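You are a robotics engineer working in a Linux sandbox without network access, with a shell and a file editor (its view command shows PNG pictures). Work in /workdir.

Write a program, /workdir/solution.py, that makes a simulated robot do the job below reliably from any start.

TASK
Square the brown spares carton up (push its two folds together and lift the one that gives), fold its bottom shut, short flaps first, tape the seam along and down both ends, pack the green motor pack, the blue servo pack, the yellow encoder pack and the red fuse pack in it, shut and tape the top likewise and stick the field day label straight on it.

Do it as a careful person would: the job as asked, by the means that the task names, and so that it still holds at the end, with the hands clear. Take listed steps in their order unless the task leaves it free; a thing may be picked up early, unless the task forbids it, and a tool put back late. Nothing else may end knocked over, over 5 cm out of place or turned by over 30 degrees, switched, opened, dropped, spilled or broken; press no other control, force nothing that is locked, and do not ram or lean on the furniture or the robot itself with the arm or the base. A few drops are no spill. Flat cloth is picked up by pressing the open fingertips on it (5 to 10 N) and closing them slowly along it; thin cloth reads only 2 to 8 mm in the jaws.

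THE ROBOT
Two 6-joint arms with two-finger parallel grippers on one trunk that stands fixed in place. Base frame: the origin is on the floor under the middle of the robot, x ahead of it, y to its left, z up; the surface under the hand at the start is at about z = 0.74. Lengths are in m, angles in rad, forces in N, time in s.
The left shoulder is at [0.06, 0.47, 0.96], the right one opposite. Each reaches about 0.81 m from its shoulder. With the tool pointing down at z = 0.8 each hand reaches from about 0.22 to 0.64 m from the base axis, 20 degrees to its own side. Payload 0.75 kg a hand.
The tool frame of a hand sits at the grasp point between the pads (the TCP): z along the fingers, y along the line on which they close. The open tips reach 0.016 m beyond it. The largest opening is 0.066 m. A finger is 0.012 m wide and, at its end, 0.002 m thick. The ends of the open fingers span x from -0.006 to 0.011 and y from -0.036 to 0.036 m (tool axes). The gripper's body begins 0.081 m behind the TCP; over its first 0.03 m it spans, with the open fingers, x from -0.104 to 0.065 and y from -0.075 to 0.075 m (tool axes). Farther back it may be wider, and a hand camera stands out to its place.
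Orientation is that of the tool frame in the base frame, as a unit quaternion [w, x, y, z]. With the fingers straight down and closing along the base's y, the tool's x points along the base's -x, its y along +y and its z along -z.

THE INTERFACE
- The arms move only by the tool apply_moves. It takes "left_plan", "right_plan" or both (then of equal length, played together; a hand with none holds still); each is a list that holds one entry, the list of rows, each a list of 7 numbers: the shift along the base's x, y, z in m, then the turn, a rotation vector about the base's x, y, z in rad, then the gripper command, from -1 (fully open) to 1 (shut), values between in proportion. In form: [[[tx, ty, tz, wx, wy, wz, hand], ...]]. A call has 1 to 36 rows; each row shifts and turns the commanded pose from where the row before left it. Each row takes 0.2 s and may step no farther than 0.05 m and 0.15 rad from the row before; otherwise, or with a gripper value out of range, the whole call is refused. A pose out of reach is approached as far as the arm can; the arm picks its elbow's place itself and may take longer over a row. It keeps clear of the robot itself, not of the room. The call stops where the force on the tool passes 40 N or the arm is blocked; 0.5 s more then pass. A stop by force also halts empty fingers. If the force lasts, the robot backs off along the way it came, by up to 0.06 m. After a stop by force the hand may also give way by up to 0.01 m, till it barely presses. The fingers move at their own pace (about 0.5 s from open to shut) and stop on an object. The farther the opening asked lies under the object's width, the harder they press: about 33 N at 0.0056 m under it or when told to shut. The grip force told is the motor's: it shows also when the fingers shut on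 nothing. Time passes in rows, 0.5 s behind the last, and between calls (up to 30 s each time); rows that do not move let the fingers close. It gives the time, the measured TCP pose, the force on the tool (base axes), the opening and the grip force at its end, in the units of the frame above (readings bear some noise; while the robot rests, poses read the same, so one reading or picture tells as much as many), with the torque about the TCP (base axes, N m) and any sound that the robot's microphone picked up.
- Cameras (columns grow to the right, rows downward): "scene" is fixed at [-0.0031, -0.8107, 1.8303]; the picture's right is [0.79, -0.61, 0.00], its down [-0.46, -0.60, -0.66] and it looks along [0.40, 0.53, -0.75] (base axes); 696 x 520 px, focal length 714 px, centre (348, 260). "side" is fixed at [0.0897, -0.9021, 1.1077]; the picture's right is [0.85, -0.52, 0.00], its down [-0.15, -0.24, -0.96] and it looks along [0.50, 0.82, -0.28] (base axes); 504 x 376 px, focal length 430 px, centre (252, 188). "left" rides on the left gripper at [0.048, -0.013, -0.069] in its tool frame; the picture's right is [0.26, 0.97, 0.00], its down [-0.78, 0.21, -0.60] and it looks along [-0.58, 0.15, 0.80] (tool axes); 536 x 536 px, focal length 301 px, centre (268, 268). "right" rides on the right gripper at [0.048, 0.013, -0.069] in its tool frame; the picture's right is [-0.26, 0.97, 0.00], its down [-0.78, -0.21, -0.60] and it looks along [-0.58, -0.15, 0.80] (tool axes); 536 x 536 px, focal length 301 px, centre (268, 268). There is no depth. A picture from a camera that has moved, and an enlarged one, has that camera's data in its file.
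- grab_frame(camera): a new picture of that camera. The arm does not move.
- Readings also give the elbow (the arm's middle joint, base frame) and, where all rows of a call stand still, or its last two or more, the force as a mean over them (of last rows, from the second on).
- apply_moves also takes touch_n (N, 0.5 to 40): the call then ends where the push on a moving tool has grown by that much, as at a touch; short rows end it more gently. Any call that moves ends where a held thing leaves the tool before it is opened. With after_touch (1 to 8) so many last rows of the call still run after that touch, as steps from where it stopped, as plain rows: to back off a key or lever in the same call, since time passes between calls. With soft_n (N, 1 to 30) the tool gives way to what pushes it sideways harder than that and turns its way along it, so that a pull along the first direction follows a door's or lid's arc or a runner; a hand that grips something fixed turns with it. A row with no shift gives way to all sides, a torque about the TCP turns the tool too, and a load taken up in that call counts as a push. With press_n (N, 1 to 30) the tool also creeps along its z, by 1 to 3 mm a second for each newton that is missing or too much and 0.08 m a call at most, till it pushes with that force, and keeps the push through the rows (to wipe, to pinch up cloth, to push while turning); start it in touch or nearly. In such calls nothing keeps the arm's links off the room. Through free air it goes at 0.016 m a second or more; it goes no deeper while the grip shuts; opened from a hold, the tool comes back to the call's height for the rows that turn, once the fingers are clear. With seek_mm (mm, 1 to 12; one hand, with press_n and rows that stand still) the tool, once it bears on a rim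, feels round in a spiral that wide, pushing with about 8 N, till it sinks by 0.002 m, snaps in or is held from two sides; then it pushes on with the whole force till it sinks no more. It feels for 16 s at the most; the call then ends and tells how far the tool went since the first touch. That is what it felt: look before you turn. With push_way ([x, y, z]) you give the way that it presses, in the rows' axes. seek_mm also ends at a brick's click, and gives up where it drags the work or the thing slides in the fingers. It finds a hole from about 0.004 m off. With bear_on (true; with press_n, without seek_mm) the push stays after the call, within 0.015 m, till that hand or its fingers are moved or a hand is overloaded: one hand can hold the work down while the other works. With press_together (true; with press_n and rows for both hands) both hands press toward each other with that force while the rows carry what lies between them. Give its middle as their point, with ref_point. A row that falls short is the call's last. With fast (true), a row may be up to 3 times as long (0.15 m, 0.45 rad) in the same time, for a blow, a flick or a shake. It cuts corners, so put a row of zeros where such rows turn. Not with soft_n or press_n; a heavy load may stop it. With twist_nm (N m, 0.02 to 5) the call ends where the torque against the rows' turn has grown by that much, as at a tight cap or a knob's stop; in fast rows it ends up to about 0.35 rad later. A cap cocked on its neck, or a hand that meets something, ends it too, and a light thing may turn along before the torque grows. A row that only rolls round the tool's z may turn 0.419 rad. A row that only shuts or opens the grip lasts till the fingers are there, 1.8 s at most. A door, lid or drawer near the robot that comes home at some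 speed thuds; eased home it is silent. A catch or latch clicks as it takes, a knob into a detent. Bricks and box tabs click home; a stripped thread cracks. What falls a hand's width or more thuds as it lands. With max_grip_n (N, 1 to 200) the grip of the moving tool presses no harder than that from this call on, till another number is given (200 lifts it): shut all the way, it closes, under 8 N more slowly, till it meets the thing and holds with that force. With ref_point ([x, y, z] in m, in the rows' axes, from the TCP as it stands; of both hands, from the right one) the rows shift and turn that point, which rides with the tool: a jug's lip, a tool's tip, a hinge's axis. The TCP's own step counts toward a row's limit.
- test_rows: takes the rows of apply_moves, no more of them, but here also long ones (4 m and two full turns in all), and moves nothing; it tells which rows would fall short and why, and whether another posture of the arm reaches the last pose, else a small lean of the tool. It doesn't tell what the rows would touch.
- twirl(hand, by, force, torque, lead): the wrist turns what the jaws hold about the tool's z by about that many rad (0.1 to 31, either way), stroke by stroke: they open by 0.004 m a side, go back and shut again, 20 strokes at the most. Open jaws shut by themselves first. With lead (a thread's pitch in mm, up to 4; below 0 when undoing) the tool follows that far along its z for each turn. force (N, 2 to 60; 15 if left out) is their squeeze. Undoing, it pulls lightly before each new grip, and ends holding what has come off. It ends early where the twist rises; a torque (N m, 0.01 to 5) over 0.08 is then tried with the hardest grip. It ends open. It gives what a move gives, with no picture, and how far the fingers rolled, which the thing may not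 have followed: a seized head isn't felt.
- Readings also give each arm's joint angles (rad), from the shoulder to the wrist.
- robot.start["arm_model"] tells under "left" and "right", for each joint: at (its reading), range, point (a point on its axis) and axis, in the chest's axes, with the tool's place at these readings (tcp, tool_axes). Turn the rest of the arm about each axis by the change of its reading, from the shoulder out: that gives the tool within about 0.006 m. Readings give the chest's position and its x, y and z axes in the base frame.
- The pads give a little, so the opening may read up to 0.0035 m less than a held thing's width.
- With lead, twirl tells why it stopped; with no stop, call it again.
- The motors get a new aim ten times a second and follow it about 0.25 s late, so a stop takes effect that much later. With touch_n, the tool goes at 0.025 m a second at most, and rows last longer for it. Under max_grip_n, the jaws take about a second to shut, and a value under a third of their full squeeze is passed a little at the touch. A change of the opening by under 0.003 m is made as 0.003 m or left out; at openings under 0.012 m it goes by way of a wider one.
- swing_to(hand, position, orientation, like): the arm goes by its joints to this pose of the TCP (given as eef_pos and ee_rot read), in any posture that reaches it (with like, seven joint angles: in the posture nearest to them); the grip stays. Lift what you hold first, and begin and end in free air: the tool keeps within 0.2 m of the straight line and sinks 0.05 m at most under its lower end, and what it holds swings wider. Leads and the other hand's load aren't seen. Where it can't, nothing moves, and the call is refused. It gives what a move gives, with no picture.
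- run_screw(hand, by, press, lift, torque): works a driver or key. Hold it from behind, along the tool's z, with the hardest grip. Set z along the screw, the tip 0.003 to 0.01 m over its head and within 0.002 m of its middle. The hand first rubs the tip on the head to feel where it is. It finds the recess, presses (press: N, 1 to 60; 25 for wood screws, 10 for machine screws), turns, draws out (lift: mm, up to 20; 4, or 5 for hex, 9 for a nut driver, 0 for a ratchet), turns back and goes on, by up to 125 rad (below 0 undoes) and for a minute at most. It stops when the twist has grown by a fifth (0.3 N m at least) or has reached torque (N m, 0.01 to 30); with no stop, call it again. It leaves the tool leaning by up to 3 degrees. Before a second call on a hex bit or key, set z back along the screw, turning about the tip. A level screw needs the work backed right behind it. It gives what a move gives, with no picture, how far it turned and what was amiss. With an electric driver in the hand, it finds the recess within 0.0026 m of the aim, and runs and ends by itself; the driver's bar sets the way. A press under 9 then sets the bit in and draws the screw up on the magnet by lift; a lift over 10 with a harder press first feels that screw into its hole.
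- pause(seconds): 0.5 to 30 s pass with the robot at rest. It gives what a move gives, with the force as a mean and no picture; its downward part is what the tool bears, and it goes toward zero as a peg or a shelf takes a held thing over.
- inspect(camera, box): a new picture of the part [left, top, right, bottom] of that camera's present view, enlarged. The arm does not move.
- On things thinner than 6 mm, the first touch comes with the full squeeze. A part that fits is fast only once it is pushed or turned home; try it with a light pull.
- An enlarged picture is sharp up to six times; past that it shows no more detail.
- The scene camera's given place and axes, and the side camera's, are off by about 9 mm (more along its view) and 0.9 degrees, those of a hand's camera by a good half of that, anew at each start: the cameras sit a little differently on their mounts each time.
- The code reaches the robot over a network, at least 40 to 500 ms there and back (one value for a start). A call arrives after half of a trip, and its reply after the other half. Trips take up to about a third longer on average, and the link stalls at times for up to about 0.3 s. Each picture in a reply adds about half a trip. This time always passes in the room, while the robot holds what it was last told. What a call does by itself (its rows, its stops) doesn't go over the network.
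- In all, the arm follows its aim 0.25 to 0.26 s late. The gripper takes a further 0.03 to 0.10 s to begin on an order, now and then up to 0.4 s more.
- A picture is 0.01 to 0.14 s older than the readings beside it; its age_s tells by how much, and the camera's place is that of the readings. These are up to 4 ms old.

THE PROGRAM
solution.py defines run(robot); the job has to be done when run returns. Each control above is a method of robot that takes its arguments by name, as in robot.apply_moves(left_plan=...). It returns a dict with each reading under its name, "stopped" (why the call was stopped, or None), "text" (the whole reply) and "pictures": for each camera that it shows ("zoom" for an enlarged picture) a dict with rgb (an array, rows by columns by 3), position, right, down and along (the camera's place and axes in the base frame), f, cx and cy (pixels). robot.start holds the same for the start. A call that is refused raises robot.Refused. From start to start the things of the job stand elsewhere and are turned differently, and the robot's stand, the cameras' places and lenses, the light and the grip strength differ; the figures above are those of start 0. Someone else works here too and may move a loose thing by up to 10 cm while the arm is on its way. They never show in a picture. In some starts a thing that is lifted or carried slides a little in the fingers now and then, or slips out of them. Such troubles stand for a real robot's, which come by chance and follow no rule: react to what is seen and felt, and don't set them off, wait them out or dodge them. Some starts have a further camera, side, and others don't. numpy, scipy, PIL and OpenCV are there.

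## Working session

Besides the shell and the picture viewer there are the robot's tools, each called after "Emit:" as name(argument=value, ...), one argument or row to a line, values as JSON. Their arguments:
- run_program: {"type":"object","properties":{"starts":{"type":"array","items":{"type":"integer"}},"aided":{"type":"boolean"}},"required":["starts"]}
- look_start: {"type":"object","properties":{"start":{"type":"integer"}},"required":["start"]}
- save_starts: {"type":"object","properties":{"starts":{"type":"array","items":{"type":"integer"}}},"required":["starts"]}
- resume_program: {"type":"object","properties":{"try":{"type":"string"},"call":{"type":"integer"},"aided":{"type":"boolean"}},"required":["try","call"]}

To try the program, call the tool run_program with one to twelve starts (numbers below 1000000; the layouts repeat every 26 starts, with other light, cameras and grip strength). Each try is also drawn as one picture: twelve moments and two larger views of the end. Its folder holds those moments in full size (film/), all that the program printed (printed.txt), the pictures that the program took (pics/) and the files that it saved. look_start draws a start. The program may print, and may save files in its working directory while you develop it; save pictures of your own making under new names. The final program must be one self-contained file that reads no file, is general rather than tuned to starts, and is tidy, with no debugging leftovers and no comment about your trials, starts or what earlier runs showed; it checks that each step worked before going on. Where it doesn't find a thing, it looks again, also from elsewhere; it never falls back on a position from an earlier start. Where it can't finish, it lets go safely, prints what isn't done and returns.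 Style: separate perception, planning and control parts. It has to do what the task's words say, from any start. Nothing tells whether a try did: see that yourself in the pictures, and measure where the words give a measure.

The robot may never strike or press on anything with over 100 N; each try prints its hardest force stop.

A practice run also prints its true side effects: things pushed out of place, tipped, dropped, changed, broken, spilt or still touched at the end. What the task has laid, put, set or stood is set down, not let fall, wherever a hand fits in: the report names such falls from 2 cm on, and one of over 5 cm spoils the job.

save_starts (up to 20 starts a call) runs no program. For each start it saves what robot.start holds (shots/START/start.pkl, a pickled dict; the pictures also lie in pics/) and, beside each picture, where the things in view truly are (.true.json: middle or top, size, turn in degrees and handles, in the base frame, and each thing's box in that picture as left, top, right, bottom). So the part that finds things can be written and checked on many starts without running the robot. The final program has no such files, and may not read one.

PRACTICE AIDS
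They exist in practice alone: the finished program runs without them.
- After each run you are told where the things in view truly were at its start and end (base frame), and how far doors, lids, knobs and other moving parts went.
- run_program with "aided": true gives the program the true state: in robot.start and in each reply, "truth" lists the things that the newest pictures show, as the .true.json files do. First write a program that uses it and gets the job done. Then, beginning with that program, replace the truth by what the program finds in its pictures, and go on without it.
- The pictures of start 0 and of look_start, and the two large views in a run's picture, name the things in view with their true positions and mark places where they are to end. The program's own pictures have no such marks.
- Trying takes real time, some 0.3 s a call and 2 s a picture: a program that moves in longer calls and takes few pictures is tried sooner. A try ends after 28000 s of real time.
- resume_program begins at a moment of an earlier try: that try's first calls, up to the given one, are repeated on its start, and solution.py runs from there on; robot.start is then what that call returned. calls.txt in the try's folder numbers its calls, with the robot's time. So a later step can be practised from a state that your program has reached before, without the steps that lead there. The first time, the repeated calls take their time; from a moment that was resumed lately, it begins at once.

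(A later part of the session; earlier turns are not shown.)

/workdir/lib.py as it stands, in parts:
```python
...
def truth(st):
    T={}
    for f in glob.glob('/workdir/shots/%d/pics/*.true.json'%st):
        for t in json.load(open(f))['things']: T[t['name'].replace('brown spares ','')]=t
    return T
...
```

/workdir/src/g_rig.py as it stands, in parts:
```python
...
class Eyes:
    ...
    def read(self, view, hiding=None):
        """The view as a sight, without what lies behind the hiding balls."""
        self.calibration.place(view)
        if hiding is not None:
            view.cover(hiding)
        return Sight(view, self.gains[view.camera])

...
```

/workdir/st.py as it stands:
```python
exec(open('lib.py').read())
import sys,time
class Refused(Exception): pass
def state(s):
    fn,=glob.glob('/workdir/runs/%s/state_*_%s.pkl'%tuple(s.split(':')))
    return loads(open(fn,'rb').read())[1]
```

View /workdir/v/a.png

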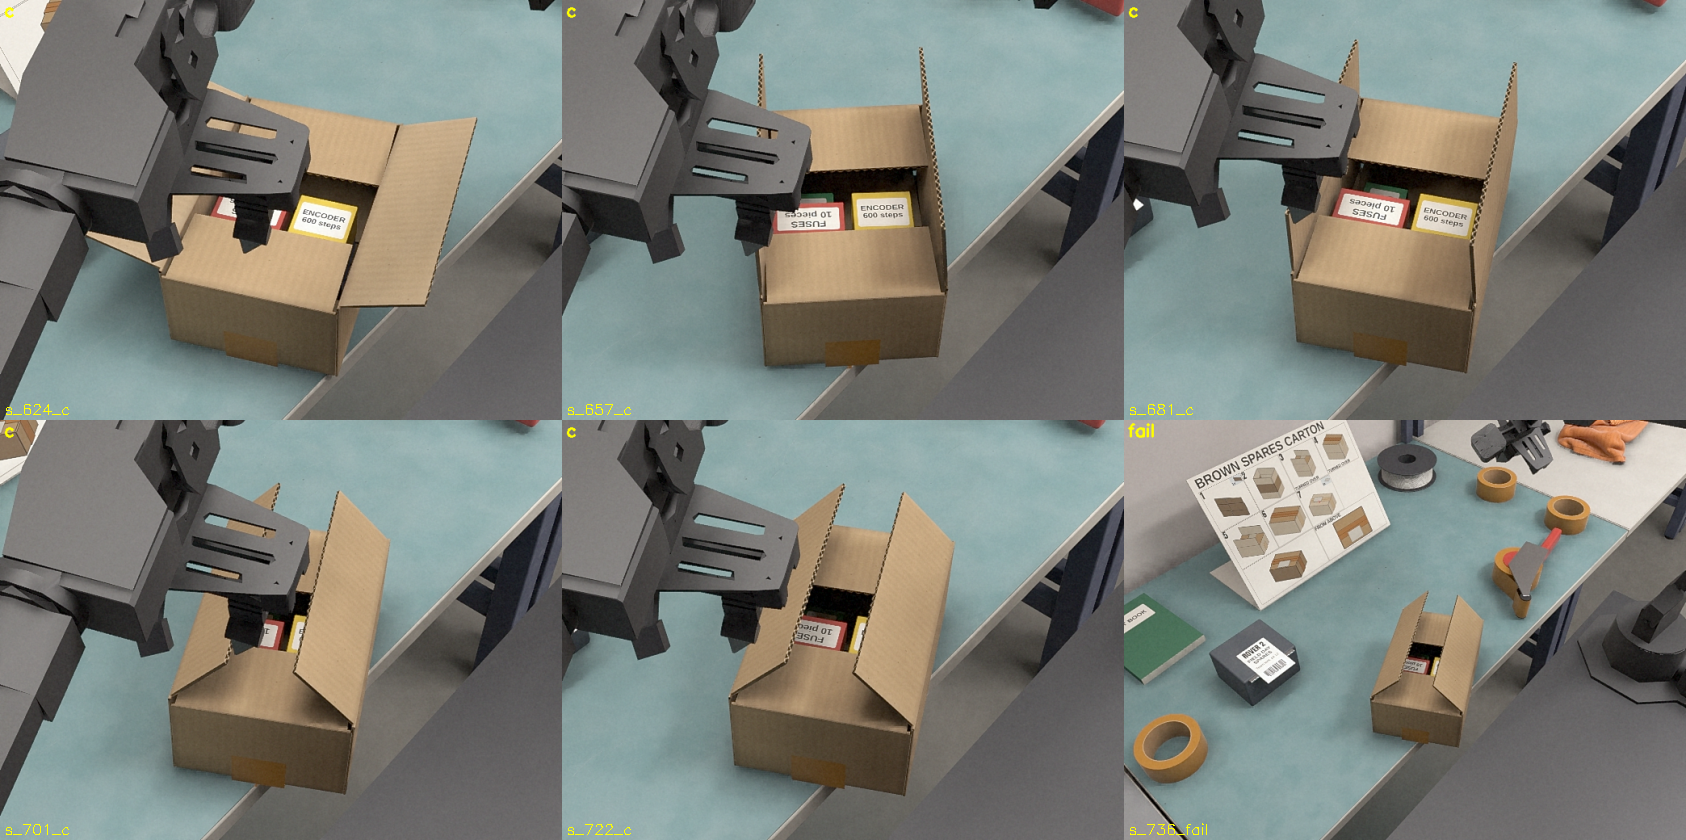

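```bash
cd /workdir; for s in 3 6 7; do echo "== $s"; awk '/STEP 1[456]/{print} /STEP 14/{f=1} f&&/slide|find_carton/' runs/085_start$s/log.txt | grep -v "grab\|inspe" | cut -c1-190; done; grep -l "label/slide\|label/g/carry" runs/*/log.txt | tail; python3 - <<'E'
exec(open('lib.py').read())
T=truth(9)
for k,v in T.items(): print(k,{a:b for a,b in v.items() if a not in('box','name')})
E
```

```text
== 3
# STEP 14 folding its long top flaps 596
# find_carton  carton(0.402 -0.170 29.9) up [90. 90. 44. 43.] 0.2s TRUE in [0.406, -0.163, 0.748] y-60.0 tNone bb=90 bt=42 bw=92 ft=40 lb=89 lt=94 lw=87 rt=94 rw=87
# STEP 15 taping its top 629
# find_carton  carton(0.403 -0.170 29.6) up [90. 90. 90. 87.] 0.2s TRUE in [0.407, -0.163, 0.748] y-60.0 tNone bb=90 bt=90 bw=92 ft=90 lb=89 lt=94 lw=87 rt=94 rw=87
# STEP 16 sticking the label on 685
698 apply [('l', 7), ('r', 7)] t=1149.9 slide/g/carry |l p[ 0.346 -0.068  0.84 ] e[ 2 -3  1] f[-9 16  2] g45 |r p[ 0.467 -0.289  0.834] e[  2 -11  -1] f[ 13 -12  -2] g45
699 apply [('l', 33), ('r', 33)] t=1157.4 slide/g/carry |l p[0.385 0.298 0.836] e[-5 -2 -3] f[-4  7  1] g45 |r p[0.409 0.046 0.84 ] e[19 -9  5] f[ -2 -14   2] g44
700 apply [('l', 1), ('r', 1)] t=1158.2 slide/g/carry |l p[0.386 0.299 0.834] e[-4 -1 -3] f[-3 10  3] g45 |r p[0.409 0.047 0.838] e[19 -8  5] f[ -2 -16   2] g44
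701 apply [('l', 13), ('r', 13)] t=1161.5 slide/g/carry |l p[0.39  0.341 1.009] e[0 0 0] f[ 1  0 -2] g45 |r p[0.389 0.016 1.002] e[-1  1 -3] f[ 1  0 -2] g45
# find_carton  carton(0.313 0.167 6.7) up [79. 81. 90. 90.] 0.2s TRUE in [0.32, 0.171, 0.748] y-83.0 tNone bt=90 bw=92 ft=90 lb=89 lt=94 lw=87 rb=89 rt=94 rw=87
== 6
# STEP 14 folding its long top flaps 570
# find_carton  carton(0.394 -0.172 29.0) up [90. 84. 44. 42.] 0.2s TRUE in [0.387, -0.164, 0.748] y-61.0 tNone bt=43 bw=92 fb=90 ft=41 lb=89 lt=94 lw=87 rt=94 rw=87
# STEP 15 taping its top 590
# find_carton  carton(0.394 -0.172 29.0) up [90. 90. 88. 85.] 0.1s TRUE in [0.387, -0.164, 0.748] y-61.0 tNone bt=90 bw=92 fb=90 ft=90 lb=89 lt=94 lw=87 rt=94 rw=87
# STEP 16 sticking the label on 646
689 apply [('l', 7), ('r', 7)] t=1202.6 slide/g/carry |l p[ 0.334 -0.059  0.833] e[3 1 2] f[-9 16  2] g45 |r p[ 0.454 -0.288  0.835] e[ 0 -6  0] f[  9 -10  -1] g45
690 apply [('l', 33), ('r', 33)] t=1209.8 slide/g/carry |l p[0.331 0.312 0.83 ] e[ 1  4 -1] f[-1 12  0] g45 |r p[0.339 0.051 0.837] e[ 9 -4  2] f[ -3 -17   3] g45
691 apply [('l', 1), ('r', 1)] t=1210.7 slide/g/carry |l p[0.332 0.312 0.83 ] e[2 4 1] f[-3 14  4] g45 |r p[0.34  0.051 0.835] e[10 -4  2] f[ -2 -16   2] g45
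692 apply [('l', 13), ('r', 13)] t=1214.1 slide/g/carry |l p[0.33  0.349 1.002] e[0 1 1] f[ 0 -1 -3] g45 |r p[0.329 0.015 1.004] e[-1  0 -2] f[ 0  1 -2] g45
# find_carton  carton(0.327 0.180 -2.3) up [90. 90. 87. 90.] 0.1s TRUE in [0.32, 0.186, 0.748] y-92.0 tNone bt=90 bw=92 ft=90 lb=89 lt=94 lw=87 rb=89 rt=94 rw=87
== 7
# STEP 14 folding its long top flaps 557
568 apply [('l', 7), ('r', 7)] t=983.0 slide/g/carry |l p[ 0.327 -0.066  0.834] e[2 0 3] f[-6 16  1] g45 |r p[ 0.442 -0.294  0.836] e[ 0 -4  0] f[  6 -10   0] g45
569 apply [('l', 9), ('r', 9)] t=985.5 slide/g/carry |l p[ 0.332 -0.073  0.834] e[-4 -3  3] f[-8 12  3] g45 |r p[ 0.462 -0.293  0.836] e[ 0 -5  1] f[-1 -7  1] g45
570 apply [('l', 1), ('r', 1)] t=986.5 slide/g/carry |l p[ 0.333 -0.072  0.834] e[-3 -3  5] f[-7 13  2] g45 |r p[ 0.463 -0.293  0.835] e[ 0 -5  2] f[ 0 -8  1] g45
571 apply [('l', 13), ('r', 13)] t=989.8 slide/g/carry |l p[ 0.317 -0.034  1.   ] e[ 1  0 -1] f[ 0  0 -2] g45 |r p[ 0.483 -0.325  1.002] e[ 1 -2 -3] f[ 0  0 -2] g45
# find_carton  carton(0.392 -0.180 27.7) up [ 90.  90. -68. -68.] 0.2s TRUE in [0.389, -0.179, 0.748] y-63.0 tNone bb=90 bt=-66 bw=92 ft=-68 lb=89 lt=94 lw=87 rt=94 rw=87
# find_carton  carton(0.392 -0.183 29.7) up [90. 90. 43. 43.] 0.2s TRUE in [0.387, -0.181, 0.748] y-61.0 tNone bb=90 bt=43 bw=92 ft=41 lb=89 lt=94 lw=87 rt=94 rw=87
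# STEP 15 taping its top 600
# find_carton  carton(0.392 -0.182 29.7) up [90. 90. 90. 88.] 0.1s TRUE in [0.387, -0.181, 0.748] y-61.0 tNone bb=90 bt=90 bw=92 ft=90 lb=89 lt=94 lw=87 rt=94 rw=87
# STEP 16 sticking the label on 658
runs/079_start8/log.txt
carton {'centre': [0.47, -0.275, 0.742], 'size': [0.22, 0.101, 0.004], 'yaw': -90.0, 'tilt': 0, 'foot_top_z': [0.74, 0.743]}
green motor pack {'centre': [0.338, 0.01, 0.76], 'size': [0.096, 0.042, 0.04], 'yaw': -12.0, 'tilt': 0, 'foot_top_z': [0.74, 0.78]}
carton inside {'top': [0.425, -0.275, 0.818], 'size': [0.208, 0.138], 'yaw': -90.0}
blue servo pack {'centre': [0.452, -0.125, 0.757], 'size': [0.062, 0.046, 0.034], 'yaw': -175.0, 'tilt': 0, 'foot_top_z': [0.74, 0.774]}
yellow encoder pack {'centre': [0.337, -0.09, 0.759], 'size': [0.054, 0.048, 0.038], 'yaw': 120.0, 'tilt': 0, 'foot_top_z': [0.74, 0.778]}
red fuse pack {'centre': [0.369, 0.132, 0.752], 'size': [0.066, 0.038, 0.024], 'yaw': -57.0, 'tilt': 0, 'foot_top_z': [0.74, 0.764]}
field day label {'centre': [0.575, -0.03, 0.815], 'size': [0.062, 0.093, 0.0], 'yaw': -90.0, 'tilt': 0, 'foot_top_z': [0.814, 0.816]}
carton back bottom flap {'centre': [0.381, -0.425, 0.751], 'handles': [[0.351, -0.461, 0.751]], 'moves': 'turns', 'axis': [0.0, -1.0, 0.0], 'pivot': [0.419, -0.425, 0.751], 'now': 0.0, 'shut_open': [90.0, 0.0]}
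carton back wall {'centre': [0.47, -0.425, 0.751], 'moves': 'turns', 'axis': [-1.0, 0.0, 0.0], 'pivot': [0.47, -0.535, 0.749], 'now': 178.0, 'shut_open': [90.0, 0.0]}
carton right bottom flap {'centre': [0.385, -0.46, 0.744], 'handles': [[0.355, -0.436, 0.744]], 'moves': 'turns', 'axis': [0.0, 1.0, -0.03], 'pivot': [0.423, -0.46, 0.744], 'now': -0.0, 'shut_open': [90.0, 0.0]}
carton front bottom flap {'centre': [0.381, -0.275, 0.742], 'handles': [[0.351, -0.239, 0.742]], 'moves': 'turns', 'axis': [0.0, 1.0, 0.0], 'pivot': [0.419, -0.275, 0.742], 'now': 0.0, 'shut_open': [90.0, 0.0]}
carton right wall {'centre': [0.47, -0.46, 0.744], 'moves': 'turns', 'axis': [-1.0, 0.0, 0.0], 'pivot': [0.47, -0.385, 0.743], 'now': 2.0, 'shut_open': [90.0, 0.0]}
carton left bottom flap {'centre': [0.385, -0.24, 0.748], 'handles': [[0.355, -0.264, 0.749]], 'moves': 'turns', 'axis': [0.0, -1.0, 0.03], 'pivot': [0.423, -0.24, 0.748], 'now': 0.0, 'shut_open': [90.0, 0.0]}
carton left wall {'centre': [0.47, -0.24, 0.748], 'moves': 'turns', 'axis': [-1.0, 0.0, 0.0], 'pivot': [0.47, -0.315, 0.749], 'now': 2.0, 'shut_open': [90.0, 0.0]}
carton back top flap {'centre': [0.559, -0.425, 0.751], 'handles': [[0.589, -0.425, 0.751]], 'moves': 'turns', 'axis': [0.0, 1.0, 0.0], 'pivot': [0.521, -0.425, 0.751], 'now': 0.0, 'shut_open': [90.0, 0.0]}
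carton right top flap {'centre': [0.555, -0.46, 0.744], 'handles': [[0.585, -0.46, 0.744]], 'moves': 'turns', 'axis': [0.0, -1.0, 0.03], 'pivot': [0.517, -0.46, 0.744], 'now': -0.0, 'shut_open': [90.0, 0.0]}
```

```bash
cd /workdir; for s in 3 4 6 7 9; do echo "== $s"; awk '/STEP 9 /{f=1} /STEP 10/{f=0} f' runs/085_start$s/log.txt | grep -v "grab\|inspe\|travel/s\|route" | sed -E "s/ apply \[[^]]*\]//; s/ +/ /g; s/\[ /[/g; s/ \]/]/g; s/([^0-9])0\.([0-9])/\1.\2/g; s/ t=([0-9]+)\.[0-9]//" | tail -15 | grep -v "settle" | cut -c1-130; done; cat t40.py
```

```text
== 3
# find_pack green block(.343 .035 78.5) h.040 .2s 
# find_carton carton(.398 -.177 28.1) up [30. 1. -72. -73.] .1s TRUE in [.401, -.172, .748] y-62.0 tNone bb=90 bt=-66 bw=92 ft=-70
# find_pack green block(.342 .032 78.6) h.040 .3s 
441 pack/take/reach |r p[.343 .032 .814] e[1 4 4] f[-3 -6 0] g66
444 attempt/pack/take |r p[.342 .034 .785] e[0 1 5] f[-2 -4 1] g66
445 pack/take/set_jaws |r p[.343 .035 .785] e[0 3 5] f[-4 -7 1] g42
446 attempt/pack/take |r p[.339 .022 .861] e[0 2 -8] f[0 0 -5] g42
449 pack/lower/reach |r p[.416 -.17 .819] e[-2 1 -1] f[-3 -2 0] g42
451 attempt/pack/lower |r p[.422 -.164 .794] e[2 1 4] f[-7 -6 11] g42
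452 attempt/pack/lower |r p[.423 -.163 .795] e[3 2 5] f[-1 -2 -1] g42
453 pack/lower/set_jaws |r p[.424 -.162 .796] e[4 3 6] f[-1 -2 0] g52
454 attempt/pack/lower |r p[.407 -.195 .944] e[1 2 -2] f[1 0 -3] g52
== 4
449 hand_over/put/lower |l p[.343 .05 .868] e[1 -2 -1] f[0 0 -3] g52
# find_pack green block(.343 .039 78.4) h.040 .2s 
# find_carton carton(.399 -.179 27.3) up [31. 1. -70. -70.] .1s TRUE in [.392, -.174, .748] y-64.0 tNone bb=90 bt=-67 bw=92 ft=-71
# find_pack green block(.346 .042 -101.5) h.040 .2s 
460 pack/take/reach |r p[.347 .04 .813] e[2 2 3] f[-4 -5 1] g66
463 attempt/pack/take |r p[.346 .044 .787] e[0 2 6] f[-2 -5 1] g66
464 pack/take/set_jaws |r p[.346 .044 .787] e[0 2 6] f[-3 -5 1] g42
465 attempt/pack/take |r p[.343 .029 .863] e[0 -1 -7] f[1 1 -4] g42
468 pack/lower/reach |r p[.418 -.174 .819] e[0 -1 -1] f[-3 -2 -1] g42
469 attempt/pack/lower |r p[.423 -.168 .795] e[2 -1 5] f[-5 -4 10] g42
470 attempt/pack/lower |r p[.424 -.167 .796] e[3 0 5] f[-1 0 -2] g42
471 pack/lower/set_jaws |r p[.424 -.166 .797] e[3 1 6] f[0 0 0] g52
472 attempt/pack/lower |r p[.409 -.2 .947] e[2 -1 0] f[0 0 -2] g52
== 6
399 put/lower/set_jaws |l p[.302 .056 .786] e[2 -4 6] f[0 -1 -3] g52
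400 hand_over/put/lower |l p[.295 .071 .868] e[1 0 -1] f[0 -1 -3] g52
# find_pack green block(.303 .056 120.7) h.040 .2s 
# find_carton carton(.389 -.180 27.4) up [-8. 1. -70. -71.] .1s TRUE in [.38, -.172, .748] y-63.0 tNone bb=90 bt=-65 bw=92 ft=-68 
# find_pack green block(.303 .056 -59.2) h.040 .2s 
411 pack/take/reach |r p[.305 .053 .813] e[0 0 4] f[0 1 2] g66
413 attempt/pack/take |r p[.303 .059 .782] e[0 2 2] f[0 -3 2] g66
414 pack/take/set_jaws |r p[.303 .059 .781] e[1 2 1] f[-2 -6 3] g42
415 attempt/pack/take |r p[.307 .045 .862] e[-2 -1 -8] f[1 1 -5] g42
418 pack/lower/reach |r p[.408 -.175 .819] e[0 -1 -1] f[-2 -3 -2] g42
419 attempt/pack/lower |r p[.411 -.168 .792] e[0 0 1] f[-4 -4 6] g42
420 attempt/pack/lower |r p[.411 -.167 .792] e[0 1 1] f[0 -1 -3] g42
421 pack/lower/set_jaws |r p[.412 -.167 .792] e[1 2 1] f[1 1 -2] g52
422 attempt/pack/lower |r p[.399 -.202 .947] e[1 -1 0] f[2 1 -2] g52
== 7
372 hand_over/put/lower |l p[.342 .052 .866] e[-1 0 -3] f[0 -1 -3] g52
# find_pack green block(.340 .039 78.2) h.040 .2s 
# find_carton carton(.391 -.180 28.0) up [-6. -0. -68. -70.] .2s TRUE in [.386, -.179, .748] y-63.0 tNone bb=90 bt=-66 bw=92 ft=-6
# find_pack green block(.340 .040 -101.7) h.040 .2s 
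384 pack/take/reach |r p[.338 .037 .812] e[-1 0 2] f[-3 -6 0] g66
386 attempt/pack/take |r p[.34 .04 .781] e[0 -1 1] f[-4 -6 2] g66
387 pack/take/set_jaws |r p[.341 .041 .781] e[1 1 0] f[0 -1 4] g42
388 attempt/pack/take |r p[.337 .026 .862] e[-1 -3 -8] f[0 0 -4] g42
391 pack/lower/reach |r p[.41 -.175 .819] e[-1 -1 -1] f[-3 -3 -1] g42
393 attempt/pack/lower |r p[.413 -.169 .79] e[0 0 -1] f[-4 -4 2] g42
394 attempt/pack/lower |r p[.416 -.166 .792] e[2 2 2] f[-2 -1 -4] g42
395 pack/lower/set_jaws |r p[.416 -.165 .792] e[2 3 2] f[0 0 -2] g52
396 attempt/pack/lower |r p[.399 -.202 .946] e[0 -1 0] f[0 0 -2] g52
== 9
# find_pack green block(.338 .039 78.1) h.040 .2s 
# find_carton carton(.385 -.179 26.3) up [29. -1. -72. -72.] .1s TRUE in [.382, -.18, .748] y-65.0 tNone bb=90 bt=-65 bw=92 ft=-72
# find_pack green block(.337 .038 -102.1) h.040 .2s 
420 pack/take/reach |r p[.336 .033 .814] e[-1 -1 4] f[-4 -5 2] g66
422 attempt/pack/take |r p[.337 .04 .781] e[-1 2 1] f[-4 -5 1] g66
423 pack/take/set_jaws |r p[.338 .042 .781] e[0 4 1] f[0 -2 2] g42
424 attempt/pack/take |r p[.332 .025 .863] e[-3 -1 -6] f[1 0 -5] g42
427 pack/lower/reach |r p[.401 -.173 .819] e[-4 0 0] f[-3 -1 -1] g42
430 attempt/pack/lower |r p[.408 -.169 .791] e[0 -1 0] f[-4 -3 5] g42
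431 attempt/pack/lower |r p[.411 -.166 .792] e[3 1 2] f[-1 -2 -3] g42
432 pack/lower/set_jaws |r p[.412 -.165 .794] e[5 3 3] f[0 0 -2] g52
433 attempt/pack/lower |r p[.392 -.2 .946] e[-1 0 0] f[0 0 -2] g52
exec(open('st.py').read())
ims=[]
for run in sys.argv[1:]:
    log=open('runs/%s/log.txt'%run).read(); steps={int(m[0]):int(m[1]) for m in re.findall(r'# STEP (\d+) .* (\d+)\n',log)}
    for k,name in enumerate(PACKS):
        a=steps.get(10+k)
        if a is None or k==3: continue
        fs=[f for f in sorted(glob.glob('runs/%s/f_*_find_carton.pkl'%run)) if int(f.split('f_')[1][:3])>a]
        V,args,c=loads(open(fs[0],'rb').read()); S=[Sight(*v) for v in V]
        guess=Block(stowed(c,name,PACKS)[1],PACKS[name]); level=guess.pose.p[2]-guess.size[2]/2
        v,q=fit_shape(S,name,lambda v:[standing_on(level,guess.size,*v).corners()],(*guess.pose.p[:2],guess.pose.yaw),(0.006,0.006,0.1))
        b=standing_on(level,guess.size,*v); d=c.frame.R.T@(b.pose.p-guess.pose.p)
        print(run,name,(d[:2]*1000).round(1),'%.1f'%math.degrees(wrap(b.pose.yaw-guess.pose.yaw)),'q%.2f'%q, describe(c))
        if run.endswith(('4','3')):
          for s in S[:2]:
            im=cv2.resize(s.view.rgb,None,fx=3,fy=3,interpolation=cv2.INTER_CUBIC); u=(s.view.project(c.frame((0,0,0.05)))*3).astype(int)
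            for p in [b.corners()]+c.pieces(): cv2.polylines(im,[cv2.convexHull(((s.view.project(p)+0.5)*3*16).astype(np.int32))],True,(255,0,255),1,cv2.LINE_AA,4)
            im=np.pad(im,((300,300),(300,300),(0,0))); ims.append(cv2.resize(im[u[1]:u[1]+600,u[0]:u[0]+600],(320,320),interpolation=cv2.INTER_AREA))
out(ims,cols=6)
```

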